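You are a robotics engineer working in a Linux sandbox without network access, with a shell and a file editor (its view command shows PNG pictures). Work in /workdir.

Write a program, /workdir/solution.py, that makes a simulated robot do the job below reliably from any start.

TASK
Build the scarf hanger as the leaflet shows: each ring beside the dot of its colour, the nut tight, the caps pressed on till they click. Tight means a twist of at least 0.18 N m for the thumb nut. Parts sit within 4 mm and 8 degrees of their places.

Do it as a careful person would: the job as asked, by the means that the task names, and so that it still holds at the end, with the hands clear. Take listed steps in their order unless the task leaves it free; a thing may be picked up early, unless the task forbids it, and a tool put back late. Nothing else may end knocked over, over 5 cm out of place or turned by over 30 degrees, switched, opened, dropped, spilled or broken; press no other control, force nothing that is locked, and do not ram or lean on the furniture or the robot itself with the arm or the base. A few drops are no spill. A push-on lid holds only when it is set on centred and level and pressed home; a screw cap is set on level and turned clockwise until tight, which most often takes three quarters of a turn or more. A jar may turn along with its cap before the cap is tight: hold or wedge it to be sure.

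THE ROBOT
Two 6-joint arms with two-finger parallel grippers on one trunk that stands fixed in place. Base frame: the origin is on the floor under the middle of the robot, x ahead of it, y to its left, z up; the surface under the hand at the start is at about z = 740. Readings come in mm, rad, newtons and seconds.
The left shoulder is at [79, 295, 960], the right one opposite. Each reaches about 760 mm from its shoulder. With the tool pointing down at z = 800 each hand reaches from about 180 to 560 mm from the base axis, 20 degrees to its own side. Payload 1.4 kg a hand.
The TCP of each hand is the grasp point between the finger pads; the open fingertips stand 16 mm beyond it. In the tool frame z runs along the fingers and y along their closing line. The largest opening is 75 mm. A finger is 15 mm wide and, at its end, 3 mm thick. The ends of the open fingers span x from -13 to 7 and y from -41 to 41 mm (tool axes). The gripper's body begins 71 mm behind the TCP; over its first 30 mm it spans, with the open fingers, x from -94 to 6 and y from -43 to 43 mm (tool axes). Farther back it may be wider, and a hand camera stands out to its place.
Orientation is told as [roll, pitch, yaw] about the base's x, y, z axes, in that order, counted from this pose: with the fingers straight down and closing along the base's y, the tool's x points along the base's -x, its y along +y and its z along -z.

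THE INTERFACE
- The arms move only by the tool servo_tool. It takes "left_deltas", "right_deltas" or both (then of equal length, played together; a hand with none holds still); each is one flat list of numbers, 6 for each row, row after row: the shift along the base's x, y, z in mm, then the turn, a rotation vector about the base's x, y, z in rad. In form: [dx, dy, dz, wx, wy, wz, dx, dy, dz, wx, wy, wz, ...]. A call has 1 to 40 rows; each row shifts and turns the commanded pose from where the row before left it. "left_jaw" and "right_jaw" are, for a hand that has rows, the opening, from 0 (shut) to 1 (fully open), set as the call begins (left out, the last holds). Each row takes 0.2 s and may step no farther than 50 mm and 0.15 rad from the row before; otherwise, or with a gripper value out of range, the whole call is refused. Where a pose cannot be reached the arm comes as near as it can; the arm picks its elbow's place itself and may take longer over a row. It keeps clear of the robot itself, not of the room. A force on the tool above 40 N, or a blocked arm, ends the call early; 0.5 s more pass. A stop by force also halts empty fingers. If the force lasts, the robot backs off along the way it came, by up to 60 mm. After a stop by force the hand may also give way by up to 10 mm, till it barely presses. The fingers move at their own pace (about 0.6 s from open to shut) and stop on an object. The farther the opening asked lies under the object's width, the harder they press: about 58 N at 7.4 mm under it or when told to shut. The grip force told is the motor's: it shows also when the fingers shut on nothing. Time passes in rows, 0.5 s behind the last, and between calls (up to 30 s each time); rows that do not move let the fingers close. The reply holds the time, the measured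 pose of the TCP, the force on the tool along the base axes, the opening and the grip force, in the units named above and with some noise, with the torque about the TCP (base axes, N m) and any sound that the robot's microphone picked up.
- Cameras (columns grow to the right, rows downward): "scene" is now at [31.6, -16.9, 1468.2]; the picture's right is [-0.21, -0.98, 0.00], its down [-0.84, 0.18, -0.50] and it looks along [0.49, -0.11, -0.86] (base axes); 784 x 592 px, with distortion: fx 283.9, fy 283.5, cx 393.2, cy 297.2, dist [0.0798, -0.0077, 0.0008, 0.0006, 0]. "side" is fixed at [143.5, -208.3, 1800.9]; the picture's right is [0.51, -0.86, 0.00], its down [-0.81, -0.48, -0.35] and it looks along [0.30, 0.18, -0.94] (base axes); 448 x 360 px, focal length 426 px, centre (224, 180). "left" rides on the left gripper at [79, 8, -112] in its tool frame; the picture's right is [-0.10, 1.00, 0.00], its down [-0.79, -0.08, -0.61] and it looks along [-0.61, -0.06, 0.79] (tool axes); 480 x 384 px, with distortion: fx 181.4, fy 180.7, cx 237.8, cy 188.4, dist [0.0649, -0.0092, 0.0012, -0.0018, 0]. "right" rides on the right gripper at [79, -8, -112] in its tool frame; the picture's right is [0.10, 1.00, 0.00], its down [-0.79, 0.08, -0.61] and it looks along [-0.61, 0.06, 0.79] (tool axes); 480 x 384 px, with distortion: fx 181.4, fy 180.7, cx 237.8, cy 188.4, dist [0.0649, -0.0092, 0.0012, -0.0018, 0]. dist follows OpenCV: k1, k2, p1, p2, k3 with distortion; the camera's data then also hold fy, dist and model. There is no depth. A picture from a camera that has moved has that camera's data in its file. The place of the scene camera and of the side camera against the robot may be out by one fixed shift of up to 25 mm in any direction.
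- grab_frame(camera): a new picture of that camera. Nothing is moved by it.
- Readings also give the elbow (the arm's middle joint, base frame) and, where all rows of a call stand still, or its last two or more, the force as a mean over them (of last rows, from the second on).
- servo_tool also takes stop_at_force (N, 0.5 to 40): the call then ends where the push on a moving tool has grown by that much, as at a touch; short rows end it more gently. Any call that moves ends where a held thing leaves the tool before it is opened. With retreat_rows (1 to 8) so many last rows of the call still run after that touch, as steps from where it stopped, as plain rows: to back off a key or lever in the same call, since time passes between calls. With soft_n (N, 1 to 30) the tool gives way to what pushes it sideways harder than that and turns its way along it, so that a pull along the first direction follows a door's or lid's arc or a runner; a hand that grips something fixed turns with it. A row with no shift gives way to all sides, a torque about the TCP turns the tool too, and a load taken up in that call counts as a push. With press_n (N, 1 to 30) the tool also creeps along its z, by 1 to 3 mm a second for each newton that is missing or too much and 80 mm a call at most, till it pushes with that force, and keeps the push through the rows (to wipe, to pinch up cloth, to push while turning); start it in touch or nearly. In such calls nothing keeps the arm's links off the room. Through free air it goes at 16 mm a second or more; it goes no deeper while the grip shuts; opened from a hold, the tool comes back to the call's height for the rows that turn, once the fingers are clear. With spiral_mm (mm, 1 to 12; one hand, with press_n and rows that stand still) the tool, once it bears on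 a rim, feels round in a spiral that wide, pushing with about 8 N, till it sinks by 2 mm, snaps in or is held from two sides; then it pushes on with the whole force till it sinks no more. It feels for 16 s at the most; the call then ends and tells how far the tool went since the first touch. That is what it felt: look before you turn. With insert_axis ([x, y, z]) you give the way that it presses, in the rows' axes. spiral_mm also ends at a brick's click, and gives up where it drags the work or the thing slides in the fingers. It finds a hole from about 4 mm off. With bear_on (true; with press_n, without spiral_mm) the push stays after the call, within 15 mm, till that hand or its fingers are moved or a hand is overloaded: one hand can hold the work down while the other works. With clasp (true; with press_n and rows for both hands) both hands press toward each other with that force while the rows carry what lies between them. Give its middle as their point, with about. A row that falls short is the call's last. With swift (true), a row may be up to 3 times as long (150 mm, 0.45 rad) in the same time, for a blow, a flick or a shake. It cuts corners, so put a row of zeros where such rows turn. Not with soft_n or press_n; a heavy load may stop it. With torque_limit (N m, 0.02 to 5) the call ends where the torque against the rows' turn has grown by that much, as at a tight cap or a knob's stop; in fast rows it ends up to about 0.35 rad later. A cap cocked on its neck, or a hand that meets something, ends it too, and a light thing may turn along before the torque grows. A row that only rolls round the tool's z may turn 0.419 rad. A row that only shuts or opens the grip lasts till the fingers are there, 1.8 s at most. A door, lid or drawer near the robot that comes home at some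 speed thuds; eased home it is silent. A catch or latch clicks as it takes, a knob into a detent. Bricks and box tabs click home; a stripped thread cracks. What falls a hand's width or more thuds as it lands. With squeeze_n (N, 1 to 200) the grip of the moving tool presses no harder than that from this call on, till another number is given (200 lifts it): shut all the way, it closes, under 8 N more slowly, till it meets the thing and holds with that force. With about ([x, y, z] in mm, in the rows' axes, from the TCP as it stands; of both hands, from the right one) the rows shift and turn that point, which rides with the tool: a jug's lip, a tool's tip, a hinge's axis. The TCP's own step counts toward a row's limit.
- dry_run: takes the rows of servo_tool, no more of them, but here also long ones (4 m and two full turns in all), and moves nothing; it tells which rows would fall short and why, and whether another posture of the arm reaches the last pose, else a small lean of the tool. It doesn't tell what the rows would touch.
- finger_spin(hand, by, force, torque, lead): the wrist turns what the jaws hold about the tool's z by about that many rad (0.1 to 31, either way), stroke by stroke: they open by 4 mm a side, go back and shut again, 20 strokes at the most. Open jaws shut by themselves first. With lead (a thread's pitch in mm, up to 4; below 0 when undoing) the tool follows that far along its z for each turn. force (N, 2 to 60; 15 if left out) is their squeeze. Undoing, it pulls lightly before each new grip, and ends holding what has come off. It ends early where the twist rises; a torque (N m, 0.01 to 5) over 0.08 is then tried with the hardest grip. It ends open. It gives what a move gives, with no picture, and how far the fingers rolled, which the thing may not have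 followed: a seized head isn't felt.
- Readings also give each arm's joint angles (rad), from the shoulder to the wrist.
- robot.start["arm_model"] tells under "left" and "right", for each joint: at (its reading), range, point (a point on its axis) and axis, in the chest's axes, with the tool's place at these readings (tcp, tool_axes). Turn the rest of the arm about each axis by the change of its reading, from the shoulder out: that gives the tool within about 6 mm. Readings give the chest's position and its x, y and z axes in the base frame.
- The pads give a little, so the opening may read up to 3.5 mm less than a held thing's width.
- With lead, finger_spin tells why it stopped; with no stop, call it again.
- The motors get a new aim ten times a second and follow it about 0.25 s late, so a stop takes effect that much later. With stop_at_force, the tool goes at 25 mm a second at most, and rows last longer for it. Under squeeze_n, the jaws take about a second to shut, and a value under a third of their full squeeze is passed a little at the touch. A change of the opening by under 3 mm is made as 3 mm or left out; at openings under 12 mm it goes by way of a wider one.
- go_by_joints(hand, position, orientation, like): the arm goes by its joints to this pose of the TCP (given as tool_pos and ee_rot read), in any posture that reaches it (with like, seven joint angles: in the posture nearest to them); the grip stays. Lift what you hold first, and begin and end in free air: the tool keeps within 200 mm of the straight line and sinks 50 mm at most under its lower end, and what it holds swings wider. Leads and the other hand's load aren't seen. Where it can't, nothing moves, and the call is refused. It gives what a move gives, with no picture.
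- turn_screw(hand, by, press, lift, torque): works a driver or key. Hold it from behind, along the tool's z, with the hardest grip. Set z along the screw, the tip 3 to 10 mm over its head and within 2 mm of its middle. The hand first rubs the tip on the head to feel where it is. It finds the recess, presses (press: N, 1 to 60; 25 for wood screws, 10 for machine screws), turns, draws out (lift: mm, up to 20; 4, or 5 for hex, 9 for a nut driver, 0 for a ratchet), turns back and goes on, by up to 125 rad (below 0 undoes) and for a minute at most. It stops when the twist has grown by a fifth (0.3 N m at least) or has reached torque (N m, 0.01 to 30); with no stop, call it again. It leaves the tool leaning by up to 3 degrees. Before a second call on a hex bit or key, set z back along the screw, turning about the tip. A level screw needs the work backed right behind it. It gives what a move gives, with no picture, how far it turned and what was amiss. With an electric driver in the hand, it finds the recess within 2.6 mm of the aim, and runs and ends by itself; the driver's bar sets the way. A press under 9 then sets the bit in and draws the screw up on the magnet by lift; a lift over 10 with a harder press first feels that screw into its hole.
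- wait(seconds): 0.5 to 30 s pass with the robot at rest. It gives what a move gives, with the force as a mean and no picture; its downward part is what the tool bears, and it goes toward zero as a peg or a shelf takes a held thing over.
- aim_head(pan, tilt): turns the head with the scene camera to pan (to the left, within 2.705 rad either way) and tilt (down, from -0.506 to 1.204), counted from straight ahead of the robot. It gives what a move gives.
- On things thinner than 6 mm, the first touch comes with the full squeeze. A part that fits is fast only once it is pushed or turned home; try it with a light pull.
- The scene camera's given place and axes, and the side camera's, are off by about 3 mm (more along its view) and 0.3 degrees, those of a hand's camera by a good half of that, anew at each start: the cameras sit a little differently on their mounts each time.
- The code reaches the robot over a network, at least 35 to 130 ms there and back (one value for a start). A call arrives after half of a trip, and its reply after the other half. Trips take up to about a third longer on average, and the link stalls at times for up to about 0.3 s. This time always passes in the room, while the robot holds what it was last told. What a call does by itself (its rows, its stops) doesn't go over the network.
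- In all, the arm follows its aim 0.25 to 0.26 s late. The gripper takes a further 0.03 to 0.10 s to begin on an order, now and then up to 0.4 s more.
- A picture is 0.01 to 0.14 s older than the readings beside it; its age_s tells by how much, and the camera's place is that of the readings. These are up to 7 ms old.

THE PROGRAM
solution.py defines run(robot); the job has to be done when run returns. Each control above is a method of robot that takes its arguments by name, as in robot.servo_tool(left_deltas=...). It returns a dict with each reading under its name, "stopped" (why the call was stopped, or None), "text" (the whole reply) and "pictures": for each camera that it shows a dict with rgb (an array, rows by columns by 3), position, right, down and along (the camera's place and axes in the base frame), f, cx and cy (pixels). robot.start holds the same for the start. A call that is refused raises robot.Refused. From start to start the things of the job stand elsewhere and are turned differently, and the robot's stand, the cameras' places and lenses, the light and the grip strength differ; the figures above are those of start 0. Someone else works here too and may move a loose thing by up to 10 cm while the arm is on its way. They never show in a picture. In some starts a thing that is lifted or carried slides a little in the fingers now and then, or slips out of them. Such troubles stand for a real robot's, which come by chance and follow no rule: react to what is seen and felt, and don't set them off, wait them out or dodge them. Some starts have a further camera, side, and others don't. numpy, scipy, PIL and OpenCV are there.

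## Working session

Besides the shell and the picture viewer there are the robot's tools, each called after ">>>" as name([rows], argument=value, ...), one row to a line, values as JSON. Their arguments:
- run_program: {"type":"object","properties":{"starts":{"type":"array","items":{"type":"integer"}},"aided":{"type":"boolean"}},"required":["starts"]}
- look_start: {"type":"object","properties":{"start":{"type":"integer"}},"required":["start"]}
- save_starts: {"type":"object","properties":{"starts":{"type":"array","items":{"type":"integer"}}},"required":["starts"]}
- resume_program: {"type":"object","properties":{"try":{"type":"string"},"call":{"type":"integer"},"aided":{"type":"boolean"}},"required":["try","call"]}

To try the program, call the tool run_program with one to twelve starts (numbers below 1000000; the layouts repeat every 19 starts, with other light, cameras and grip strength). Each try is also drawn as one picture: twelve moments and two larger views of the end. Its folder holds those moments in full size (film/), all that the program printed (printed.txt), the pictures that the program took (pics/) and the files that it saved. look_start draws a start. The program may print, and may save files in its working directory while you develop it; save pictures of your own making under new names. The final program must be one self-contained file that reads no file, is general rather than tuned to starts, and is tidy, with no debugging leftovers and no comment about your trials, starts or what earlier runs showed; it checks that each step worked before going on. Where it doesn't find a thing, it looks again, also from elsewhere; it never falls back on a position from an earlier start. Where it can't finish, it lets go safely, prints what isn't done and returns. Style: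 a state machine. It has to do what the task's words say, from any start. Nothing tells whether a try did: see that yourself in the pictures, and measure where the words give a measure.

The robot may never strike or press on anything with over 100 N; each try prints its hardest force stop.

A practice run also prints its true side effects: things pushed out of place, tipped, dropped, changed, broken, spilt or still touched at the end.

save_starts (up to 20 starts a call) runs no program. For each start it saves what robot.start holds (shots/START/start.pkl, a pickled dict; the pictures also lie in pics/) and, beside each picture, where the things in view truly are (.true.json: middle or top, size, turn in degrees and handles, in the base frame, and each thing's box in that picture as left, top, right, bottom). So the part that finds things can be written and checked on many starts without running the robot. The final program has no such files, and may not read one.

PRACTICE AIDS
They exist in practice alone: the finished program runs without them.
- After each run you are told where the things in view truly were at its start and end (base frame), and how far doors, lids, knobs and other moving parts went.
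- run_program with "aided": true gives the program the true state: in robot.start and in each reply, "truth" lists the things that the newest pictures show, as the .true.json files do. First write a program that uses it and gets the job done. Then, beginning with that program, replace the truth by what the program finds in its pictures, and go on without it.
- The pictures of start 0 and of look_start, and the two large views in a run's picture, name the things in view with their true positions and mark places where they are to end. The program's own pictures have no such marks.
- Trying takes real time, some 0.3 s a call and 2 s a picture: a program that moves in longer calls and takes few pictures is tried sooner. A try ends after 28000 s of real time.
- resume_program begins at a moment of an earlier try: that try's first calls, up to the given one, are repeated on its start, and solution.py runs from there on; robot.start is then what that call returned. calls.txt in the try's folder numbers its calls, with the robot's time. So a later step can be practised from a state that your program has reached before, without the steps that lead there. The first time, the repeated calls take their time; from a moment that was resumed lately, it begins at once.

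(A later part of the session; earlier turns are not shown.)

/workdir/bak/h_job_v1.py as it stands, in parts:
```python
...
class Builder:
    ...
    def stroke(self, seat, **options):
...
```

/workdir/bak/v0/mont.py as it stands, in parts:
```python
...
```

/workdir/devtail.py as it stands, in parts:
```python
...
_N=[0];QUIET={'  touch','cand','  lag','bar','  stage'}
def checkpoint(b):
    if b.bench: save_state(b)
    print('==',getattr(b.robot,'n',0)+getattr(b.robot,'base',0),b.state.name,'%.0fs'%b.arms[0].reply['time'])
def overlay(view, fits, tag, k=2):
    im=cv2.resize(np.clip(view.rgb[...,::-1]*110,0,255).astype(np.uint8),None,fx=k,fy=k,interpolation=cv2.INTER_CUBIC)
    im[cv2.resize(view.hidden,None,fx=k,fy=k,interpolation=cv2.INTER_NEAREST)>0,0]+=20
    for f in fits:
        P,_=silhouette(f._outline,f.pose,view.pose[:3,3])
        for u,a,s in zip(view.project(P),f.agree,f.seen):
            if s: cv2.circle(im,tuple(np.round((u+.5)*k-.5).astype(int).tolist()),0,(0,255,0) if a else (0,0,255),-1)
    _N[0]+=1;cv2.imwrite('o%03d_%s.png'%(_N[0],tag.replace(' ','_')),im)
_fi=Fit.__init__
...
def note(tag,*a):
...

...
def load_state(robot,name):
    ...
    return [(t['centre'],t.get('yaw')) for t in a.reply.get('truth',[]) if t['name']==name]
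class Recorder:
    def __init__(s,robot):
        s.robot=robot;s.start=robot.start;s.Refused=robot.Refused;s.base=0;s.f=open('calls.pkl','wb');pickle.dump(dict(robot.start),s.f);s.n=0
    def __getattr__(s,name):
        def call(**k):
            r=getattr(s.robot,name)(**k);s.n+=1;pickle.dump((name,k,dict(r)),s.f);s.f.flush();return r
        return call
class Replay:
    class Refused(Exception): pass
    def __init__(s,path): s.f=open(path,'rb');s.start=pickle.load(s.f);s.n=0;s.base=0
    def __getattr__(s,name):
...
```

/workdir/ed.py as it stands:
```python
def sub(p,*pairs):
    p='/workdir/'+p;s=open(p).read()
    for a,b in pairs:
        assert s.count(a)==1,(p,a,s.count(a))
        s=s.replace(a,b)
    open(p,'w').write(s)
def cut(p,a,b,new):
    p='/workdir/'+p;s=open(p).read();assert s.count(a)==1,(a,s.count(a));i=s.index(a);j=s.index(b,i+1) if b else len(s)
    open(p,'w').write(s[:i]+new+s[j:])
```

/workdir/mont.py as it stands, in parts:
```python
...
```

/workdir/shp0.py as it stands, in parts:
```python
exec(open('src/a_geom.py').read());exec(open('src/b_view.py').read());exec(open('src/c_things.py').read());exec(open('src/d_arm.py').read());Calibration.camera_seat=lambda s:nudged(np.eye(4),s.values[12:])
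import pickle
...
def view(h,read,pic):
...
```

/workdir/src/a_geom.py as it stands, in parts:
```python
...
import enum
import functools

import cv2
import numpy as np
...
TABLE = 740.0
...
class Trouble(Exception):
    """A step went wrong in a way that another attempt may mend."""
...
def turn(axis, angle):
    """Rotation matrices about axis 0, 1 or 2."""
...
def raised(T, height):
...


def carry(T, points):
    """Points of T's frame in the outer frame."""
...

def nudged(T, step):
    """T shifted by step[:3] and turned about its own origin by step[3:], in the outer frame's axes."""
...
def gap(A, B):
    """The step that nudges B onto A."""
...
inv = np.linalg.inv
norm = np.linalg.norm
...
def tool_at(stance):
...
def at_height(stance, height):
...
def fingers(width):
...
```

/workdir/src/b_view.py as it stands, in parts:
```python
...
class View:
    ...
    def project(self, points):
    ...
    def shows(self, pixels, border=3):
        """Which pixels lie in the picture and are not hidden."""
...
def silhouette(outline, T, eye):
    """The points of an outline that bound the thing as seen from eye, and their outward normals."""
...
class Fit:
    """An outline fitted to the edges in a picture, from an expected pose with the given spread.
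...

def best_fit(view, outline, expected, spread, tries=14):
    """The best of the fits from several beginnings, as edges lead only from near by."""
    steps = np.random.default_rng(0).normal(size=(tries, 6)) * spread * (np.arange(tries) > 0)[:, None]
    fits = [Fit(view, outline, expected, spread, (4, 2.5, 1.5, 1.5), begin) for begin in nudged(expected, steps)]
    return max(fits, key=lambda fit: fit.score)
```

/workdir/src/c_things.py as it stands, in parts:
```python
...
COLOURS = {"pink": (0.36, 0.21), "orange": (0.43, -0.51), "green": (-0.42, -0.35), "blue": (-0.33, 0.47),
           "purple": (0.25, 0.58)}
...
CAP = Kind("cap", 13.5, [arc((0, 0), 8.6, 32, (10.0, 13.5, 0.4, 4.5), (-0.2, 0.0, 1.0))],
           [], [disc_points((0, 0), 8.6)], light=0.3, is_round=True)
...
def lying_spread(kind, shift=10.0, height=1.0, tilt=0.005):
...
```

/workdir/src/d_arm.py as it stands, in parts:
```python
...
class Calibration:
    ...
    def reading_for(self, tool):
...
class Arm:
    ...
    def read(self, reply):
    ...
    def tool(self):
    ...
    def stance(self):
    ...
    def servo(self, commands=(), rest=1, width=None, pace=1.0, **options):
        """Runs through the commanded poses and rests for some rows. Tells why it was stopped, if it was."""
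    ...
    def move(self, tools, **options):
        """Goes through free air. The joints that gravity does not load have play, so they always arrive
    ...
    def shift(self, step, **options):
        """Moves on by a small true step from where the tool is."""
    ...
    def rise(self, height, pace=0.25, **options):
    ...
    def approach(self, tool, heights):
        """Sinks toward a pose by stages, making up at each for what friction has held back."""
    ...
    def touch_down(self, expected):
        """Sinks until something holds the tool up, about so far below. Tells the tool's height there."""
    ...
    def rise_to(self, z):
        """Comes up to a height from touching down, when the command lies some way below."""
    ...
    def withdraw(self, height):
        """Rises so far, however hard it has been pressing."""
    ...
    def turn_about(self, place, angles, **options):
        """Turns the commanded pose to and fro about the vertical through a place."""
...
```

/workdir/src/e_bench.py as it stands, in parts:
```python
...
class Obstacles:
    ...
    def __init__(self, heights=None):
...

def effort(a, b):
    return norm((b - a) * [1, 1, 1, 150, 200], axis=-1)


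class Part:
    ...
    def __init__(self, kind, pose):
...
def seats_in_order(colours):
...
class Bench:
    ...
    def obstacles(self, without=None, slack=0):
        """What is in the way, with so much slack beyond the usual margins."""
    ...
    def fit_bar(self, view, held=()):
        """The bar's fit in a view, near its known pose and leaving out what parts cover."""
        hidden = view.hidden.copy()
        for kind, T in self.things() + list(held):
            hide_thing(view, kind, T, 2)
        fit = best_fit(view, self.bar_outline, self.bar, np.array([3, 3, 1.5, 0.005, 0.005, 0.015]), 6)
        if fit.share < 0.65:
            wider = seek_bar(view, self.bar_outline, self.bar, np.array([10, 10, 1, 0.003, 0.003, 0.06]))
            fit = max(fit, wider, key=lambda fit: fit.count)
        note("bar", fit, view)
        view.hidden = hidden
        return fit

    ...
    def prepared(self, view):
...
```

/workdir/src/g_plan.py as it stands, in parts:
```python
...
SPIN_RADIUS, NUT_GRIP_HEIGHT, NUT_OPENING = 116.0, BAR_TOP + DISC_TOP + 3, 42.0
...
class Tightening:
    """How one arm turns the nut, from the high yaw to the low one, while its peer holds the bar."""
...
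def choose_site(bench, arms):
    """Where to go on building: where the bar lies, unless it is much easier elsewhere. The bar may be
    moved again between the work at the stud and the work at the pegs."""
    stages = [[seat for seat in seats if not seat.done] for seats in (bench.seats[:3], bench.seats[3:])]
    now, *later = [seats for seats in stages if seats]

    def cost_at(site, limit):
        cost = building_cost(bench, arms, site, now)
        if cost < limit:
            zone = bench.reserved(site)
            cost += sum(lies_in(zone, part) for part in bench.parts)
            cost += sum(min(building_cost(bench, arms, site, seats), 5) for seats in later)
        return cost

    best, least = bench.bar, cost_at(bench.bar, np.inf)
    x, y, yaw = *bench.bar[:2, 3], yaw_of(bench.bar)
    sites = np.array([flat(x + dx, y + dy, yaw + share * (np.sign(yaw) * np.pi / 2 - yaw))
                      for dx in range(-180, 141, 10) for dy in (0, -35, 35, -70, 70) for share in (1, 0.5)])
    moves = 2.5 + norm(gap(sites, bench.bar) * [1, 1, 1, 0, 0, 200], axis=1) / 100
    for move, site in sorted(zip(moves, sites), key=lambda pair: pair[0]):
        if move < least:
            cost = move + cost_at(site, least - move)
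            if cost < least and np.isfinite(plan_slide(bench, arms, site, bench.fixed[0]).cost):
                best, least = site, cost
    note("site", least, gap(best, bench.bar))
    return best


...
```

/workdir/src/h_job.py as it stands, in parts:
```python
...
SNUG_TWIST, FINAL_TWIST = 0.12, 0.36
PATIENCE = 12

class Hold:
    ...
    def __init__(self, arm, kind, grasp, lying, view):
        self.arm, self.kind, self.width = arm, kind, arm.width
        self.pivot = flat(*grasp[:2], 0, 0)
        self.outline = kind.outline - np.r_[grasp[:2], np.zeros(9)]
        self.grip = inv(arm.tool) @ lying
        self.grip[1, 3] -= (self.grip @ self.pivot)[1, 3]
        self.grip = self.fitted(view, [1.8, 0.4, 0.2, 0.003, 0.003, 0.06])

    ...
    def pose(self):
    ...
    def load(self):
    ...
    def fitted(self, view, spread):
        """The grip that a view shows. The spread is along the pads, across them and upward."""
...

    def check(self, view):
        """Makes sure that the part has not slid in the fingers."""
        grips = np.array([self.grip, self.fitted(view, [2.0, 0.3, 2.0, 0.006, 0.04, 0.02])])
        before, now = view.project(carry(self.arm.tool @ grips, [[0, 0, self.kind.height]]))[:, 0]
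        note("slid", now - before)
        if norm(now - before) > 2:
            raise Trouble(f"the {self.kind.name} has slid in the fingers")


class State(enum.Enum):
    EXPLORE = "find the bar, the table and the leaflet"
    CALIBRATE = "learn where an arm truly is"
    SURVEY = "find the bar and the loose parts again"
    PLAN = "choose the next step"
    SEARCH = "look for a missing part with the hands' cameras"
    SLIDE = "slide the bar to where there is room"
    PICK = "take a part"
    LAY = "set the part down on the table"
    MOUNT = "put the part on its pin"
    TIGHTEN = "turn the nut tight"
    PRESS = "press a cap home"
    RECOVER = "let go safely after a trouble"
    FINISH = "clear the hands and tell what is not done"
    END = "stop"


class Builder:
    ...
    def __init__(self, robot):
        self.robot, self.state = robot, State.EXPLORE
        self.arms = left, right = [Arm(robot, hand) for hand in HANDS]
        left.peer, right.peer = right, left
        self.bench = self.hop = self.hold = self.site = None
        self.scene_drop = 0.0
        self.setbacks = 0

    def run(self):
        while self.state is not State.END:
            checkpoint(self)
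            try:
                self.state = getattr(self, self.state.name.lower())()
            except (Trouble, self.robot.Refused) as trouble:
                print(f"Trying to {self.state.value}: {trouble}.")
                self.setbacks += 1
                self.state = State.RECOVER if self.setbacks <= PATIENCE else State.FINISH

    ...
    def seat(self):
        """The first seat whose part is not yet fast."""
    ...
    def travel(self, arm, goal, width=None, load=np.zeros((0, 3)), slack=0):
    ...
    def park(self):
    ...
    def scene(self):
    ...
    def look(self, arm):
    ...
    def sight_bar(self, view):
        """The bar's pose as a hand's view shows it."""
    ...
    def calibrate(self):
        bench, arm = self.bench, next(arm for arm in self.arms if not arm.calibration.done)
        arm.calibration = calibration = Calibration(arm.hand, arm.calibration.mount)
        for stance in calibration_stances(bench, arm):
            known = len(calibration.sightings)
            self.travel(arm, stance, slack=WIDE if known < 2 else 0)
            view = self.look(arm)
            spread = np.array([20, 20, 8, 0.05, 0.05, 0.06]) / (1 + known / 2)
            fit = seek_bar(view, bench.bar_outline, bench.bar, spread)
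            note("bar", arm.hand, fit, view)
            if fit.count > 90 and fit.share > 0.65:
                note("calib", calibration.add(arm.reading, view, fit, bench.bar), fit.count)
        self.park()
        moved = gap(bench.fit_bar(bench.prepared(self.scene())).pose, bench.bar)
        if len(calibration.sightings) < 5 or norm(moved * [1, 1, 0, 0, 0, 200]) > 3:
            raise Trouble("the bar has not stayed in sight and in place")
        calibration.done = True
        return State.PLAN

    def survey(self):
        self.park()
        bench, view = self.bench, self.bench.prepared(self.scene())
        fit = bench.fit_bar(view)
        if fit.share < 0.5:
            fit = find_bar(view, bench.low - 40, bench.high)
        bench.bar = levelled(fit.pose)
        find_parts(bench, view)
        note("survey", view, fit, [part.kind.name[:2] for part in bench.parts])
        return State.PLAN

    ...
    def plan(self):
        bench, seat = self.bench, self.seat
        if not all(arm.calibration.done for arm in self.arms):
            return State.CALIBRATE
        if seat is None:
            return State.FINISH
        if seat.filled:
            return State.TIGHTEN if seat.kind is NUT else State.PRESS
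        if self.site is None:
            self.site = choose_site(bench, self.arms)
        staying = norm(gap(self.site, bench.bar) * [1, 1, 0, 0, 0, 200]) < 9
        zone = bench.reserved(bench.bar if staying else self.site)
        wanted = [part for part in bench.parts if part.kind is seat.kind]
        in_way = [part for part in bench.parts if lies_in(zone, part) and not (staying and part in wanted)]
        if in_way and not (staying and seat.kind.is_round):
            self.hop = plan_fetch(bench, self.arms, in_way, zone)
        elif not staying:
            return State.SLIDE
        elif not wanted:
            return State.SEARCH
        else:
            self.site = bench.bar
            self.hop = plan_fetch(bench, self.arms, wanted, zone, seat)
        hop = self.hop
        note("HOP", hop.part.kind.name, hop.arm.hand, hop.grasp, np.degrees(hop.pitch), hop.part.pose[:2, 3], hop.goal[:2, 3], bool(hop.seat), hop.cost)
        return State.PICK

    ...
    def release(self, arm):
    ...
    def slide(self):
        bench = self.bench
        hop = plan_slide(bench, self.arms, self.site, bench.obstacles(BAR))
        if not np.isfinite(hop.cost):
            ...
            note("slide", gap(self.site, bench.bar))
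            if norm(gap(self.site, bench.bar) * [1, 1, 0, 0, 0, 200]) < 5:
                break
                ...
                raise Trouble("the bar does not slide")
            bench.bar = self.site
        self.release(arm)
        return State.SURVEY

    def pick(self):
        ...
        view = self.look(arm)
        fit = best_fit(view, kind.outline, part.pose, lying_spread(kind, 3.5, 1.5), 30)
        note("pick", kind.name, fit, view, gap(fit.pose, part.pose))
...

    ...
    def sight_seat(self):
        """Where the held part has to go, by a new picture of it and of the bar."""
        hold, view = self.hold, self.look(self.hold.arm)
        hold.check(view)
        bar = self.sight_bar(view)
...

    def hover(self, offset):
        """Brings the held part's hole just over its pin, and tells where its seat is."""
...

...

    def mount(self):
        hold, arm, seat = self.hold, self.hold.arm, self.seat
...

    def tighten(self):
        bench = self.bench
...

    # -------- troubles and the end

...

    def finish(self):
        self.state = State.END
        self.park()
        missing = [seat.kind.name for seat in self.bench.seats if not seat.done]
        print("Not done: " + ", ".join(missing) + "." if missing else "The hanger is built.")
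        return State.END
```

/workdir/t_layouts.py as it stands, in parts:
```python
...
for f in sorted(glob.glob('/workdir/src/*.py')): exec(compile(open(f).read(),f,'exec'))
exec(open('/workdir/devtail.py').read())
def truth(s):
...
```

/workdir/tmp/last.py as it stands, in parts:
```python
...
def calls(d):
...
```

```bash
cd /workdir; du -sh runs/024*; df -h . | tail -1; grep -n -v "^twist\|^grip\|^sight\|^slid" runs/024_start4/printed.txt | cut -c1-200 | head -70; wc -l runs/024_start4/printed.txt
```

```text
282M	runs/024_start4
455M	runs/024_start7
/dev/vda        252G  3.5G   78G   5% /
1:== 0 EXPLORE 0s
2:bench [299.15  -3.59] -90.11 [ 198.15 -473.59] [593.15 460.41] [470.96  -2.62] ['pink', 'orange', 'green', 'blue', 'purple']
3:== 4 SURVEY 6s
4:survey n222/0.77 p[299.17  -3.77 739.78] r[  0.24  -0.26 -90.09] sw-0.08 ['ho', 'cl', 'th', 'pi', 'or', 'gr', 'bl', 'pu', 'ca', 'ca', 'ca', 'ca', 'ca']
5:== 5 PLAN 6s
6:== 5 CALIBRATE 6s
7:calib 0.23 143
8:calib 2.05 164
9:calib 2.67 160
10:calib 4.40 135
11:calib 4.85 233
12:calib 5.17 187
13:calib 5.27 164
14:== 22 PLAN 53s
15:== 22 CALIBRATE 53s
16:calib 0.04 118
17:calib 1.53 186
18:calib 1.96 212
19:calib 2.18 253
20:calib 2.60 183
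21:calib 3.35 105
22:calib 4.05 160
23:== 38 PLAN 91s
24:site 1.55 [0. 0. 0. 0. 0. 0.]
25:HOP hook left [-24.32  72.29   1.4    7.8 ] 16.00 [439.87 363.84] [317.42  -3.8 ] True 1.69
26:== 38 PICK 91s
27:pick hook n95/0.71 p[440.79 368.07 736.57] r[ -0.67   0.18 -67.16] sw0.00 [ 0.92  4.23 -3.43 -0.    0.01 -0.  ]
28:shut [-0.47 -0.92] 3.37 -2.77 8.20
30:== 54 MOUNT 115s
46:SUNK 0 7.93 [-0.41  0.17] 0.36
47:DOWN [-0.66 -0.2  -0.59  0.    0.    0.  ] 2.78
48:SEATED hook n87/0.70 p[318.23  -3.39 739.63] r[ -1.05   0.24 -89.73] sw0.02 [ 0.1  -0.39  0.7  -0.02  0.    0.  ]
49:== 71 SURVEY 137s
50:survey n210/0.77 p[299.24  -3.95 739.65] r[  0.26  -0.16 -90.05] sw-0.08 ['cl', 'th', 'pi', 'or', 'gr', 'bl', 'pu', 'ca', 'ca', 'ca', 'ca', 'ca']
51:== 73 PLAN 145s
52:HOP clamp disc left [ 0.    0.   -1.36 36.  ] 32.00 [482.23 263.37] [357.57 111.34] False 2.97
53:== 73 PICK 145s
54:pick clamp disc n58/0.91 p[482.56 265.91 737.12] r[ 0.02  0.07 -0.  ] sw-0.11 [ 0.33  2.54 -2.88  0.    0.   -0.  ]
55:shut [-1.94 -0.81] 2.81 -1.83 34.60
57:== 88 LAY 169s
58:== 95 SURVEY 182s
59:survey n205/0.75 p[299.26  -3.83 739.65] r[  0.24  -0.15 -90.03] sw-0.08 ['cl', 'th', 'pi', 'or', 'gr', 'bl', 'pu', 'ca', 'ca', 'ca', 'ca', 'ca']
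60:== 97 PLAN 190s
61:HOP clamp disc left [ 0.    0.   -1.36 36.  ] 0.00 [357.31 111.75] [317.51  -3.84] True 1.00
62:== 97 PICK 190s
63:pick clamp disc n57/0.89 p[357.13 113.77 740.24] r[-0.03  0.05 -0.  ] sw-0.13 [-0.18  2.01  0.24 -0.    0.    0.  ]
64:shut [-1.81  0.99] 2.69 -0.91 34.60
66:== 111 MOUNT 212s
85:SUNK 0 5.87 [ 0.05 -1.34] 0.57
86:DOWN [ 0.17 -1.54 -1.54  0.   -0.01  0.  ] 2.99
87:SEATED clamp disc n42/0.66 p[316.64  -3.1  751.03] r[  0.94  -0.13 -90.07] sw-0.07 [ 0.26 -0.58 -0.17  0.02 -0.    0.  ]
88:== 130 SURVEY 233s
89:survey n202/0.75 p[299.08  -3.74 740.2 ] r[  0.15  -0.12 -90.02] sw-0.07 ['th', 'pi', 'or', 'gr', 'bl', 'pu', 'ca', 'ca', 'ca', 'ca', 'ca']
90:== 132 PLAN 242s
91:HOP thumb nut left [ 0.   0.   4.5 28. ] 0.00 [408.29  83.26] [317.33  -3.75] True 1.00
92:== 132 PICK 242s
93:pick thumb nut n37/0.58 p[409.12  85.89 740.87] r[ 0.03 -0.01 -0.  ] sw-0.23 [ 0.83  2.63  0.87  0.   -0.   -0.  ]
94:shut [-1.77  0.69] 3.24 -1.56 26.00
96:== 146 MOUNT 266s
118:SUNK 0 1.81 [ 0.68 -1.21] 1.55
119:TWISTED 6.63 [-0.21  0.25] -0.10
120:SEATED thumb nut n44/0.69 p[318.36  -1.25 767.06] r[  0.64   0.33 -91.49] sw-0.10 [-0.03 -0.21  6.56  0.01  0.    0.  ]
121:== 167 SURVEY 288s
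122:survey n210/0.77 p[299.46  -2.03 739.63] r[  0.23   0.03 -91.46] sw-0.10 ['pi', 'or', 'gr', 'bl', 'pu', 'ca', 'ca', 'ca', 'ca', 'ca']
123:== 169 PLAN 296s
124:== 169 TIGHTEN 296s
125:stroke [316.28  -3.31  22.45  -1.09  -0.  ] 0.03 10.77 False
126:stroke [314.17  -2.55  20.81   1.77  -0.  ] -0.02 13.30 True
168:stroke [304.48  -9.41  22.24   2.8   -0.  ] -0.02 10.96 True
224:stroke [299.37 -12.04  22.58   2.81   0.  ] -0.02 10.33 True
28750 runs/024_start4/printed.txt
```

```bash
cd /workdir && sed -n '125,226p' runs/024_start4/printed.txt | awk '/^twist/{printf "%s/%s/%s ",$2,$3,$4;next}{print "\n"$0}' | cut -c1-900; python3 - <<'E'
import pickle
f=open('/workdir/runs/024_start4/calls.pkl','rb');pickle.load(f)
for n in range(1,196):
    name,k,r=pickle.load(f)
    if n>176 and name=='servo_tool': print(n,len(k.get('right_deltas',[]))//6,r['time'],r['right_tool_pos'],r['right_ee_rot'],r['right_ft_force'],r['right_torque'],r['right_grip_width'],r['stopped'])
E
grep -v "^sight\|^survey\|^calib" runs/024_start7/printed.txt | cut -c1-170 | head -40; ls -la --time-style=full-iso runs/024_start7/o001* runs/024_start7/printed.txt runs/024_start4/o001* runs/024_start4/s169.pkl
```

```text
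stroke [316.28  -3.31  22.45  -1.09  -0.  ] 0.03 10.77 False

stroke [314.17  -2.55  20.81   1.77  -0.  ] -0.02 13.30 True
1.71/0.09/12.06 1.64/0.09/10.87 1.58/0.10/10.95 1.51/0.07/11.16 1.44/0.06/11.04 1.37/0.07/11.71 1.30/0.07/11.70 1.23/0.10/11.39 1.16/0.11/11.57 1.09/0.10/11.22 1.02/0.13/11.38 0.96/0.11/11.31 0.89/0.15/11.11 0.82/0.10/11.07 0.75/0.12/11.90 0.68/0.19/11.22 0.61/0.15/11.24 0.54/0.18/12.58 0.47/0.20/11.55 0.40/0.30/12.05 0.33/0.15/10.90 0.26/0.17/11.94 0.19/0.16/11.22 0.12/0.14/11.35 0.05/0.18/11.14 -0.01/0.18/11.19 -0.08/0.22/12.05 -0.15/0.27/10.56 -0.21/0.20/10.91 -0.28/0.28/11.65 -0.35/0.33/11.64 -0.42/0.22/12.22 -0.49/0.24/10.97 -0.57/0.21/10.80 -0.63/0.22/11.28 -0.71/0.22/11.37 -0.77/0.22/11.42 -0.84/0.28/10.70 -0.91/0.24/10.78 -0.98/0.27/10.69 -1.05/0.25/11.03 
stroke [304.48  -9.41  22.24   2.8   -0.  ] -0.02 10.96 True
2.74/0.05/10.86 2.67/0.07/10.81 2.60/0.05/10.74 2.53/0.05/11.09 2.46/0.05/10.56 2.40/0.05/11.27 2.32/0.08/10.66 2.25/0.05/10.81 2.18/0.02/10.82 2.12/0.03/11.04 2.04/0.06/10.88 1.98/0.05/10.98 1.90/0.05/10.62 1.83/0.04/10.30 1.76/0.02/10.84 1.69/0.05/11.19 1.62/0.04/10.83 1.55/0.08/11.38 1.49/0.05/11.35 1.42/0.04/10.24 1.34/0.03/10.89 1.27/0.02/10.48 1.21/0.01/11.33 1.14/0.02/10.66 1.06/0.05/10.05 0.99/0.02/10.74 0.92/0.04/11.18 0.85/0.04/11.47 0.78/0.02/10.66 0.71/0.02/11.11 0.64/0.01/11.84 0.58/0.06/10.81 0.51/0.04/10.59 0.43/0.08/11.63 0.36/0.04/10.83 0.30/0.06/10.89 0.22/0.02/11.03 0.15/0.07/11.55 0.08/0.01/10.96 0.01/0.01/10.33 -0.06/0.05/10.85 -0.13/0.05/10.71 -0.20/0.04/11.01 -0.27/0.01/11.08 -0.34/0.05/10.84 -0.40/0.04/10.74 -0.48/0.04/10.32 -0.55/0.07/11.41 -0.61/0.01/11.69 -0.69/0.05/10.54 -0.75/0.05/10.78 -0.83/0.04/10.99 -0.90/0.04/10.72 -0.96/0.03/10.10 -1.04/0.05/11.48 
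stroke [299.37 -12.04  22.58   2.81   0.  ] -0.02 10.33 True
2.74/-0.01/10.61 2.67/0.01/11.28 
177 3 319.6 [316.8, 5.4, 811.7] [-0.009, 0.004, 2.808] [0.0, 0.1, 0.6] [0.0, 0.02, -0.01] 42.0 None
179 5 321.5 [317.2, 5.1, 781.4] [-0.005, 0.005, 2.803] [-0.5, 0.4, 0.7] [-0.04, 0.03, 0.0] 42.0 None
180 4 323.1 [317.4, 5.6, 781.4] [-0.005, 0.007, 2.805] [-0.5, -0.4, 0.4] [0.04, 0.02, 0.01] 26.2 None
181 35 331.9 [318.3, 2.9, 780.0] [-0.004, 0.003, -1.087] [0.4, -0.3, 1.5] [0.01, -0.2, 0.03] 25.2 None
182 3 333.2 [318.2, 2.7, 779.9] [-0.002, 0.005, -1.084] [0.4, -0.2, 1.5] [-0.06, -0.03, 0.0] 25.2 None
183 3 334.6 [317.8, 3.0, 779.9] [0.0, 0.005, -1.084] [-0.6, 0.3, 0.0] [-0.02, -0.01, -0.04] 42.0 None
184 35 342.3 [314.3, 2.8, 775.4] [-0.005, 0.007, 2.797] [0.4, 1.3, -0.4] [0.02, 0.03, -0.02] 42.0 None
186 2 343.6 [316.0, 4.3, 779.0] [-0.003, 0.007, 2.801] [-0.4, -0.1, -0.1] [0.01, -0.01, 0.0] 42.0 None
187 4 345.2 [315.9, 4.7, 778.9] [-0.005, 0.005, 2.802] [0.6, -0.6, -0.5] [0.05, 0.01, -0.02] 25.0 None
188 35 349.5 [315.4, 4.6, 779.4] [0.003, 0.003, 1.768] [0.8, 1.2, 0.2] [0.13, -0.05, -0.07] 25.0 stopped in row 11 (right hand): the torque grew by the amount asked; the commanded pose is now the measured one
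189 0 350.8 [315.3, 4.4, 779.2] [0.003, 0.003, 1.768] [0.2, -0.3, -1.1] [0.0, 0.04, -0.02] 25.0 None
190 4 352.2 [315.1, 4.2, 779.3] [0.001, 0.003, 1.715] [0.6, 0.5, -0.1] [-0.02, 0.09, 0.09] 25.0 None
191 4 353.6 [314.8, 3.7, 779.0] [0.004, 0.005, 1.642] [-1.3, -1.1, -0.5] [0.06, -0.01, 0.09] 25.0 None
192 4 355.1 [314.5, 3.5, 779.0] [0.005, 0.008, 1.576] [-1.0, -2.3, 0.4] [0.17, 0.01, 0.1] 25.0 None
193 4 356.5 [314.3, 3.3, 779.0] [0.007, 0.011, 1.508] [-0.6, -1.6, -1.1] [0.18, 0.01, 0.07] 25.0 None
194 4 358.0 [313.8, 3.0, 779.3] [0.003, 0.009, 1.438] [-1.2, -0.9, 1.1] [0.08, 0.1, 0.06] 25.0 None
195 4 359.4 [314.0, 3.1, 779.3] [0.007, 0.009, 1.367] [-0.1, 1.4, 0.5] [0.0, -0.02, 0.07] 25.0 None
== 0 EXPLORE 0s
bench [337.02  12.98] -98.57 [ 244.02 -483.02] [639.02 450.98] [524.33 -18.95] ['pink', 'orange', 'green', 'blue', 'purple']
== 4 SURVEY 6s
== 5 PLAN 6s
== 5 CALIBRATE 6s
== 21 PLAN 53s
== 21 CALIBRATE 53s
== 38 PLAN 96s
site 4.10 [20.    0.    0.    0.    0.    0.15]
== 38 SLIDE 96s
shut [0.77 1.03] 2.53 -0.04 53.60
slide [23.2   0.17  0.    0.    0.    0.18]
slide [7.65 2.83 0.   0.   0.   0.04]
slide [0.78 1.21 0.   0.   0.   0.01]
== 56 SURVEY 130s
== 58 PLAN 137s
HOP hook left [-24.32  72.29   1.4    7.8 ] 16.00 [494.55 298.48] [372.76   8.95] True 1.70
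== 58 PICK 137s
pick hook n72/0.54 p[498.61 301.23 734.68] r[ -0.37   0.04 -45.31] sw-0.02 [ 4.05  2.75 -5.32 -0.    0.01  0.06]
shut [-1.55 -0.81] 4.13 -3.92 7.80
grip n56/0.58 p[649.62   2.03 735.89] r[ -0.07   0.12 -84.91] sw-0.05 [ 2.13  0.82 -0.19  0.    0.   -0.09] 7.80
== 73 MOUNT 159s
grip n66/0.70 p[436.88 112.57 773.65] r[ -0.09  -0.01 -85.06] sw-0.14 [ 0.34 -0.2  -0.12  0.    0.01 -0.  ] 7.80
slid [0.09 1.04]
grip n68/0.72 p[442.78  76.24 769.4 ] r[ -0.16   0.04 -85.16] sw-0.13 [ 0.38 -0.26 -0.18  0.    0.01 -0.  ] 7.80
slid [0.17 1.1 ]
grip n71/0.73 p[441.78  75.93 766.91] r[ -0.     0.08 -85.13] sw-0.10 [ 0.49 -0.29 -0.16  0.    0.01 -0.  ] 7.80
slid [0.2  1.09]
grip n73/0.75 p[440.68  76.79 764.23] r[ -0.15   0.13 -85.11] sw-0.09 [ 0.46 -0.24 -0.08  0.    0.01 -0.  ] 7.80
slid [0.17 1.18]
SUNK 0 2.32 [-0.21 -0.89] 2.26
grip n77/0.79 p[437.5   77.55 763.22] r[ -2.08   0.53 -85.14] sw-0.13 [ 0.25 -0.24  0.32  0.    0.03 -0.  ] 7.80
slid [-0.44  3.48]
Trying to put the part on its pin: the hook has slid in the fingers.
== 88 RECOVER 177s
== 89 LAY 179s
== 98 SURVEY 196s
== 100 PLAN 201s
HOP hook left [-24.32  72.29   1.4    7.8 ] 16.00 [495.29 302.37] [372.8    8.93] True 1.70
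== 100 PICK 201s
-rw-r--r-- 1 agent agent 1587578 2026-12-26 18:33:50.210623109 +0000 runs/024_start4/o001_bar.png
-rw-r--r-- 1 agent agent 5031519 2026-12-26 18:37:43.552054695 +0000 runs/024_start4/s169.pkl
-rw-r--r-- 1 agent agent 1607550 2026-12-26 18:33:49.866623095 +0000 runs/024_start7/o001_bar.png
-rw-r--r-- 1 agent agent   11169 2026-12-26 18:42:28.076737193 +0000 runs/024_start7/printed.txt
```

```bash
cd /workdir && sed -n '29,46p;65,85p;95,119p' runs/024_start4/printed.txt | grep -v "^grip" | cut -c1-60 | paste -sd' ' | sed 's/SUNK/\nSUNK/g;s/  */ /g'; ls runs/024_start7/ | grep grip | head -12 | paste -sd' '; python3 mont.py 3 1.3 280,130,680,450 $(ls runs/024_start7/o*grip.png | sed -n '1p;2p;5p;6p;9p;10p')
```

```text
== 54 MOUNT 115s slid [-0.25 0.12] sight [ 0.32 -3.31 35.29] [-0.13 -0.39 2.83] slid [-0.33 0.11] sight [-0.13 -0.45 30.96] [0.29 0.2 0.67] slid [-0.4 0.11] sight [ 0.55 -1.09 29.38] [ 0.09 -0.02 0.4 ] slid [-0.52 -0.14] sight [-0.13 -0.38 27.13] [0.23 0.05 0.25] slid [-0.28 0.25] sight [-0.28 -0.36 25.11] [ 0.19 -0.06 0.24] 
SUNK 0 7.93 [-0.41 0.17] 0.36 == 111 MOUNT 212s slid [-0.16 0.65] sight [ 2.12 -3.47 31.69] [-0.05 -0.83 -0. ] slid [-0.25 0.6 ] sight [ 1.32 -0.08 28.25] [ 0.16 -0.39 0. ] slid [-0.13 0.67] sight [ 0.89 0.28 25.09] [ 0.07 -0.53 0. ] slid [-0.07 0.63] sight [-0.66 -0.01 22.17] [ 0.27 -0.38 0. ] slid [-0.11 0.7 ] sight [-0.7 -0.04 22.09] [ 0.27 -0.38 0. ] slid [-0.15 0.75] sight [-0.56 -0.27 21.25] [ 0.16 -0.4 0. ] 
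SUNK 0 5.87 [ 0.05 -1.34] 0.57 == 146 MOUNT 266s slid [0.52 0.38] sight [-1.02 -2.69 20.13] [-0.13 -0.57 -0. ] slid [0.16 0.57] sight [-0.46 0.37 17.09] [ 0.39 -0.17 0. ] slid [0.37 0.65] sight [-0.36 0.15 14.48] [ 0.52 -0.08 0. ] slid [0.33 0.67] sight [ 0.41 -0.91 13.86] [ 0.25 -0.25 0. ] slid [0.25 0.72] sight [ 0.67 -1.26 12.73] [ 0.24 -0.3 0. ] slid [0.3 0.73] sight [-0.94 0.93 10.69] [ 0.51 -0.14 0. ] slid [0.26 0.68] sight [-0.94 0.95 10.66] [ 0.51 -0.14 0. ] 
SUNK 0 1.81 [ 0.68 -1.21] 1.55 TWISTED 6.63 [-0.21 0.25] -0.10
o026_grip.png o027_grip.png o029_grip.png o031_grip.png o033_grip.png o035_grip.png o039_grip.png o040_grip.png o050_grip.png o051_grip.png o058_grip.png o059_grip.png
```

View /workdir/tmp/a.png

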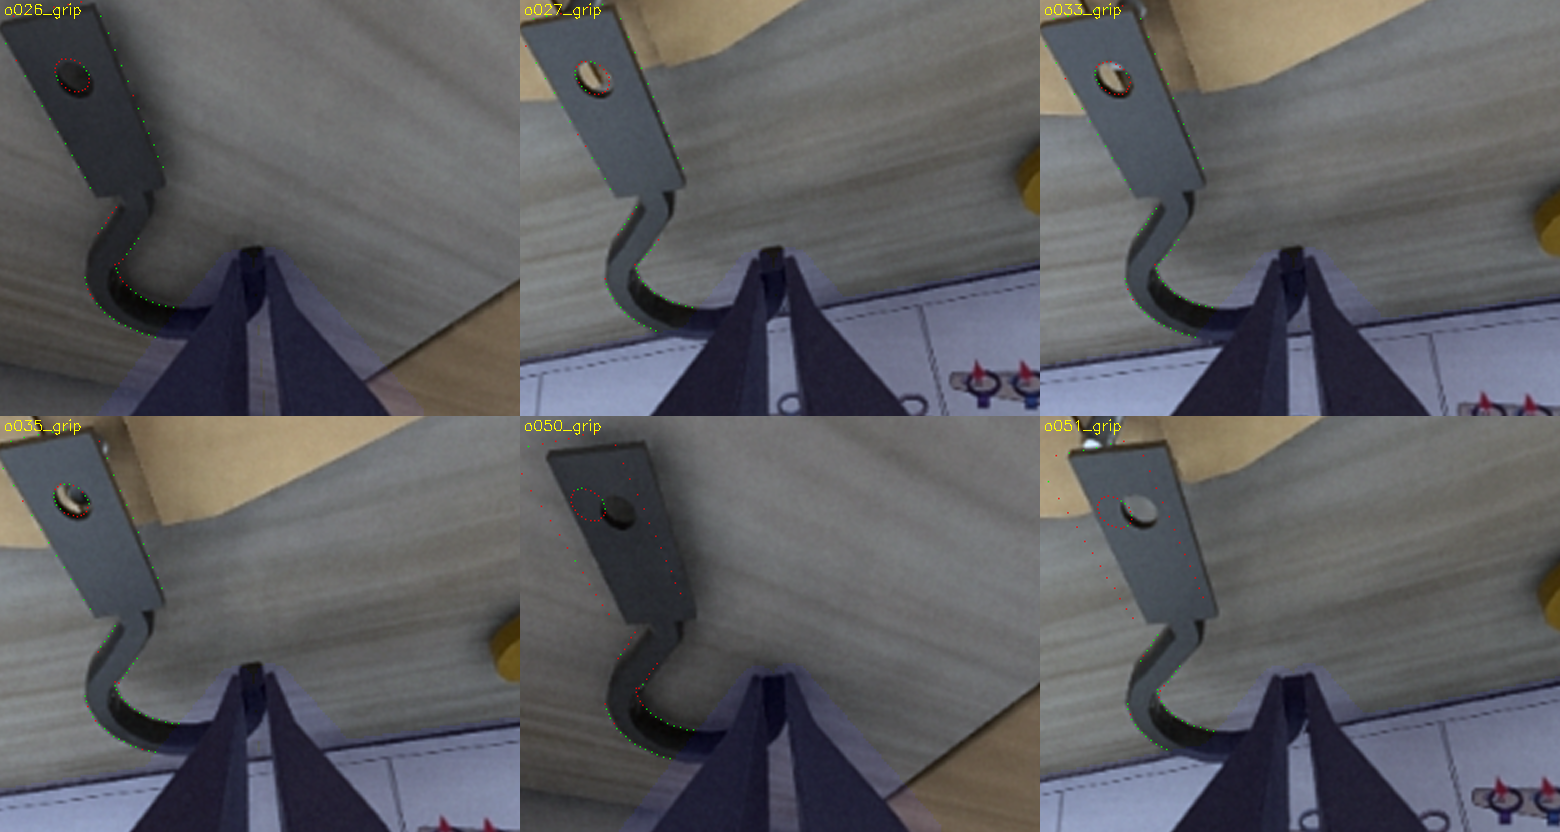

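```bash
cd /workdir && python3 - <<'E'
from ed import *
cut('src/b_view.py','def best_fit',None,'''def best_fit(view, outline, expected, spread, tries=6):
    """The best of the fits that begin at the likeliest of many poses, as edges lead only from near by."""
    eye = view.pose[:3, 3]
    points, normals = silhouette(outline, expected, eye)
    across = 1.7 * normals * norm(points - eye, axis=1, keepdims=True) / view.focal[0]
    steps = 1.3 * np.random.default_rng(0).normal(size=(200000 // len(outline), 6))
    moves = nudged(expected, steps * spread) @ inv(expected)
    smooth, sides = cv2.GaussianBlur(view.rgb, (0, 0), 0.7), []
    for side in (-1, 1):
        pixels = view.project(carry(moves, points + side * across))
        u, v = np.moveaxis(np.round(pixels).astype(int) * view.shows(pixels)[..., None], -1, 0)
        sides.append(np.where(u > 0, (smooth[v, u] * outline[:, 8:]).sum(-1), np.nan))
    scores = np.nansum(np.clip((sides[0] - sides[1]) / 0.2, -0.3, 1), 1) - (steps ** 2).sum(1) / 2
    begins = [expected, *(moves[np.argsort(-scores)[:3 * tries:3]] @ expected)]
    return max((Fit(view, outline, expected, spread, (3, 2, 1.5, 1.5), begin) for begin in begins),
               key=lambda fit: fit.score)
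''')
sub('src/e_bench.py',("0.005, 0.005, 0.015]), 6)","0.005, 0.005, 0.015]), 2)"))
sub('src/h_job.py',("lying_spread(kind, 3.5, 1.5), 30)","lying_spread(kind, 4, 1.5))"),
("[1.8, 0.4, 0.2, 0.003, 0.003, 0.06]","[2.0, 0.4, 0.2, 0.003, 0.003, 0.09]"))
cut('src/h_job.py','    def check(self, view):','class State','''    def follow(self, view):
        """Keeps up with the part as it slides or tips in the fingers."""
        spread = [2.0, 0.3, 0.1, 0.003, 0.01, 1] if self.kind.is_round else [1.2, 0.25, 0.5, 0.012, 0.035, 0.02]
        step = gap(self.fitted(view, spread), self.grip)
        self.grip = nudged(self.grip, step * (0.5 if self.kind.is_round and norm(step[:3]) < 1.2 else 1))
        slid = gap(self.grip @ self.pivot, self.first_grip @ self.pivot)
        note("slid", slid[:3], np.degrees(slid[3:]))
        if norm(slid[:3]) > (3 if self.kind.is_round else 6) or norm(slid[3:]) > 0.14:
            raise Trouble(f"the {self.kind.name} has slid in the fingers")


''')
sub('src/h_job.py',("        self.grip = self.fitted(view, [2.0, 0.4","        self.grip = self.first_grip = self.fitted(view, [2.0, 0.4"),
("hold.check(view)","hold.follow(view)"),("PATIENCE = 12","PATIENCE, MOST_STEPS = 10, 400"),
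('''        while self.state is not State.END:
            checkpoint(self)
''','''        for step in itertools.count():
            if self.state is State.END:
                break
            if step == MOST_STEPS:
                self.setbacks, self.state = PATIENCE + 1, State.RECOVER
            checkpoint(self)
'''),
("                self.state = State.RECOVER if self.setbacks <= PATIENCE else State.FINISH","                self.state = State.RECOVER if self.setbacks <= PATIENCE + 3 else State.FINISH"),
('''    def survey(self):
        self.park()
''','''    def survey(self):
        self.park()
        if self.setbacks > PATIENCE:
            return State.FINISH
'''),
("        self.scene_drop = 0.0\n        self.setbacks = 0","        self.scene_drop, self.setbacks, self.relocating = 0.0, 0, False"),
('''        if self.site is None:
            self.site = choose_site(bench, self.arms)
        staying = norm(gap(self.site, bench.bar) * [1, 1, 0, 0, 0, 200]) < 9
''','''        if self.site is None or not self.relocating and bar_apart(self.site, bench.bar) > 15:
            self.site = choose_site(bench, self.arms)
            self.relocating = self.site is not bench.bar
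        staying = not self.relocating
'''),
("            self.site = bench.bar\n",""),
("if norm(gap(self.site, bench.bar) * [1, 1, 0, 0, 0, 200]) < 5:","if bar_apart(self.site, bench.bar) < 5:"),
("            bench.bar = self.site\n        self.release(arm)","            bench.bar = self.site\n        self.relocating = False\n        self.release(arm)"),
('''        moved = gap(bench.fit_bar(bench.prepared(self.scene())).pose, bench.bar)
        if len(calibration.sightings) < 5 or norm(moved * [1, 1, 0, 0, 0, 200]) > 3:''','''        fit = bench.fit_bar(bench.prepared(self.scene()))
        if len(calibration.sightings) < 5 or fit.share < 0.5 or bar_apart(fit.pose, bench.bar) > 3:'''))
cut('src/h_job.py','    def hover(self, offset):','    def mount(self):','''    def hover(self, goal, offset):
        """Brings the held part's hole just over its pin, and tells where its seat is."""
        hold, arm = self.hold, self.hold.arm
        for stage in range(6):
            miss = gap(raised(goal, self.seat.lift + 2.5), hold.pose)[:3] + np.r_[offset, 0]
            if norm(miss[:2]) < 0.4 + 0.12 * stage and miss[2] > -2:
                break
            if miss[2] > 1.2:
                arm.rise_to(arm.tool[2, 3] + miss[2] + 1)
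            else:
                arm.shift(np.r_[0.7 * miss[:2], min(miss[2], 0) * 0.7, 0, 0, 0], pace=0.1)
            goal = self.sight_seat()
        return goal

    def thread(self):
        """Puts the held part's hole over its pin, trying again where it lands on the pin's tip."""
        hold, arm, lift = self.hold, self.hold.arm, self.seat.lift

        def depth():
            return goal[2, 3] + lift - hold.pose[2, 3]

        arm.move([raised(self.sight_seat() @ inv(hold.grip), lift + 7)])
        goal = self.sight_seat()
        for attempt in range(10):
            goal = self.hover(goal, 0.4 * np.sqrt(max(attempt - 1, 0)) * turn(2, 2.4 * attempt)[:2, 0])
            if hold.kind is CAP:
                return goal
            arm.rise(depth() - 6.5, pace=0.06, rest=2)
            note("SUNK", attempt, depth(), gap(hold.pose, goal)[:2], arm.push)
            if depth() < 3 and hold.kind.is_round:
                arm.turn_about(hold.pose[:3, 3], [0.2, -0.2, 0], rest=2)
                note("TWISTED", depth(), gap(hold.pose, goal)[:2], arm.push)
            goal = self.sight_seat()
            note("DEPTH", depth(), gap(hold.pose, goal)[:2])
            if depth() > 3 and norm(gap(hold.pose, goal)[:2]) < 3:
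                return goal
            arm.rise_to(arm.tool[2, 3] + max(depth(), 0) + 3.5)
            goal = self.sight_seat()
        raise Trouble(f"the {hold.kind.name} does not go on its pin")

''')
cut('src/h_job.py','    def tighten(self):','    # -------- troubles','''    def stroke(self, plan, idle, snug):
        """Takes the nut and turns it, in one sweep while it runs free and by small steps once it is snug.
        Tells how hard it came to turn."""
        arm = plan.arm
        x, y, z = (self.sight_bar(self.look(arm)) @ self.seat.pose)[:3, 3]

        def commands(first, last):
            yaws = np.linspace(first, last, int(abs(last - first) / 0.12) + 2)[1:]
            return arm.calibration.reading_for(tool_at([(x, y, z - TABLE + 3, yaw, 0) for yaw in yaws]))

        arm.servo(commands(plan.high, plan.high), pace=0.2)
        arm.servo(width=0, rest=6, squeeze_n=40 if snug else 15)
        if not 22 < arm.width < 31:
            raise Trouble("the fingers did not close on the nut")
        twist = 0.0
        if snug:
            for yaw in plan.high - 0.07 * np.arange(10):
                arm.servo(commands(yaw, yaw - 0.07), rest=3)
                twist = arm.twist - np.median(idle or [0.05])
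                note("twist", arm.stance, twist, arm.peer.push)
                if twist > FINAL_TWIST:
                    break
            arm.servo(commands(yaw, arm.stance[3] + max(twist, 0) / 5), rest=2)
        elif arm.servo(commands(plan.high, plan.low), rest=2, torque_limit=SNUG_TWIST):
            twist = SNUG_TWIST
            arm.peer.rise(-12)
        else:
            idle.append(arm.twist)
        note("stroke", arm.stance, arm.twist, arm.peer.push, twist)
        arm.servo(width=NUT_OPENING, rest=3, squeeze_n=200)
        if twist <= FINAL_TWIST:
            arm.servo(commands(arm.stance[3], plan.high), rest=2)
        return twist

    def tighten(self):
        bench = self.bench
        plan = min((Tightening(arm, bench.bar, bench.obstacles()) for arm in self.arms), key=lambda plan: plan.cost)
        if not np.isfinite(plan.cost):
            raise Trouble("the nut is out of reach")
        arm, helper, idle, twist = plan.arm, plan.arm.peer, [], 0.0
        self.travel(helper, at_height(plan.steady, 40), width=0)
        helper.approach(tool_at(plan.steady), (14, 4))
        helper.touch_down(8)
        helper.rise(-7)
        self.travel(arm, np.r_[plan.stud[:2], 55, plan.high, 0], width=NUT_OPENING)
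        for _ in range(8 + int(50 / (plan.high - plan.low))):
            twist = self.stroke(plan, idle, twist >= SNUG_TWIST)
            if twist > FINAL_TWIST:
                self.seat.done, self.site, self.setbacks = True, None, 0
                arm.withdraw(32)
                helper.withdraw(32)
                return State.SURVEY
        self.setbacks += 3
        raise Trouble("the nut does not come tight")

''')
cut('src/h_job.py','    def finish(self):',None,'''    def finish(self):
        seats = self.bench.seats if self.bench else seats_in_order(COLOURS)
        missing = [seat.kind.name for seat in seats if not seat.done]
        print("Not done: " + ", ".join(missing) + "." if missing else "The hanger is built.")
        return State.END
''')
sub('src/a_geom.py',("import functools\n","import functools\nimport itertools\n"))
sub('src/e_bench.py',("def effort(a, b):",'''def bar_apart(A, B):
    """About how far the ends of the bar lie apart in two poses."""
    return norm(gap(A, B) * [1, 1, 0, 0, 0, 200], axis=-1)


def effort(a, b):'''))
sub('src/g_plan.py',("norm(gap(sites, bench.bar) * [1, 1, 1, 0, 0, 200], axis=1) / 100","bar_apart(sites, bench.bar) / 100"))
sub('devtail.py',("cv2.imwrite('o%03d_%s.png'%(_N[0],tag.replace(' ','_')),im)","cv2.imwrite('o%03d_%s.jpg'%(_N[0],tag.replace(' ','_')),im,[1,92,cv2.IMWRITE_JPEG_SAMPLING_FACTOR,cv2.IMWRITE_JPEG_SAMPLING_FACTOR_444])"),
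("            r=getattr(s.robot,name)(**k);s.n+=1;","            if s.n>LIMIT[0] or time.time()-s.t0>LIMIT[1]: print('WATCHDOG');raise SystemExit\n            r=getattr(s.robot,name)(**k);s.n+=1;"),
("s.Refused=robot.Refused;s.base=0;","s.Refused=robot.Refused;s.base=0;s.t0=time.time();"),
("class Recorder:","LIMIT=[1800,2700]\nclass Recorder:"),
("'%.0fs'%b.arms[0].reply['time'])","'%.0fs'%b.arms[0].reply['time'],'real %.0f'%(time.time()-_T0))\n_T0=time.time()"),
("    def __init__(s,path): s.f=open(path,'rb');s.start=pickle.load(s.f);s.n=0;s.base=0","    def __init__(s,path,skip=0):\n        s.f=open(path,'rb');s.start=pickle.load(s.f);s.n=0;s.base=0\n        for _ in range(skip): pickle.load(s.f)"))
E
cat > off.py <<'E'
"""python3 off.py RUN_DIR CALL STATE [nstates]: replay from a checkpoint with current sources"""
import sys,glob,os
for f in sorted(glob.glob('/workdir/src/*.py'))+['/workdir/devtail.py']: exec(compile(open(f).read(),f,'exec'))
def resume(d,n,state=None):
    d=os.path.abspath(d);first=min(int(os.path.basename(f)[1:-4]) for f in glob.glob(d+'/s[0-9]*.pkl'));first=first if first>10 else 0
    b=load_state(Replay(d+'/calls.pkl',n-first),d+'/s%d.pkl'%n)
    if state: b.state=State[state]
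    return b
def checkpoint(b): print('==',b.state.name)
if __name__=='__main__':
    b=resume(sys.argv[1],int(sys.argv[2]),sys.argv[3]);os.system('rm -rf /workdir/tmp/rp');os.makedirs('/workdir/tmp/rp');os.chdir('/workdir/tmp/rp')
    try:
        for _ in range(int(sys.argv[4])): checkpoint(b);b.state=getattr(b,b.state.name.lower())()
    except (EOFError,Trouble) as e: print('END',e)
E
grep "PICK" runs/024_start7/printed.txt | paste -sd' '; for n in 58 100 128; do python3 off.py runs/024_start7 $n PICK 2 2>&1 | cut -c1-150 | head -7; cp tmp/rp/o002_grip.jpg tmp/g${n}a.jpg; cp tmp/rp/o003_grip.jpg tmp/g${n}b.jpg; done;  python3 mont.py 3 1.3 280,100,680,420 tmp/g*a.jpg tmp/g*b.jpg
```

```text
== 58 PICK 137s == 100 PICK 201s == 130 PICK 255s == 134 PICK 268s == 138 PICK 281s == 166 PICK 332s == 170 PICK 345s == 198 PICK 395s == 226 PICK 446s == 255 PICK 497s == 284 PICK 549s == 313 PICK 600s == 341 PICK 651s
== PICK
pick hook n100/0.75 p[495.49 304.04 735.44] r[ -0.63   0.06 -48.78] sw-0.06 [ 0.93  5.56 -4.56 -0.01  0.01 -0.  ]
shut [-2.39 -1.58] 4.13 -3.92 7.80
grip n66/0.68 p[650.13   1.95 735.79] r[ -0.23   0.2  -85.06] sw-0.06 [ 1.03  0.74 -0.29  0.    0.   -0.03] 7.80
== MOUNT
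grip n65/0.69 p[436.88 112.54 773.8 ] r[ -0.02   0.23 -85.12] sw-0.11 [-0.17 -0.14  0.14  0.01  0.   -0.  ] 7.80
slid [ 0.12 -0.14 -0.18] [-0.27  0.21  0.13]
== PICK
pick hook n100/0.75 p[496.4 307.9 735.6] r[ -0.62  -0.   -50.32] sw-0.05 [ 1.11  5.53 -4.4  -0.01  0.01 -0.  ]
shut [-4.39 -2.73] 2.42 -4.25 7.80
grip n67/0.71 p[653.16  14.06 735.71] r[ -0.13   0.05 -84.91] sw0.01 [ 0.08  0.58 -0.05  0.    0.   -0.02] 7.80
== MOUNT
grip n60/0.65 p[438.42 110.56 775.69] r[ -0.34  -0.   -85.46] sw-0.18 [-0.48 -0.19  0.36  0.    0.01 -0.01] 7.80
slid [ 0.36 -0.19 -0.48] [0.04 0.8  0.56]
== PICK
Traceback (most recent call last):
  File "/workdir/off.py", line 13, in <module>
    for _ in range(int(sys.argv[4])): checkpoint(b);b.state=getattr(b,b.state.name.lower())()
                                                            ~~~~~~~~~~~~~~~~~~~~~~~~~~~~~~~^^
  File "/workdir/src/h_job.py", line 280, in pick
    view = self.look(arm)cp: cannot stat 'tmp/rp/o002_grip.jpg': No such file or directory
cp: cannot stat 'tmp/rp/o003_grip.jpg': No such file or directory
```

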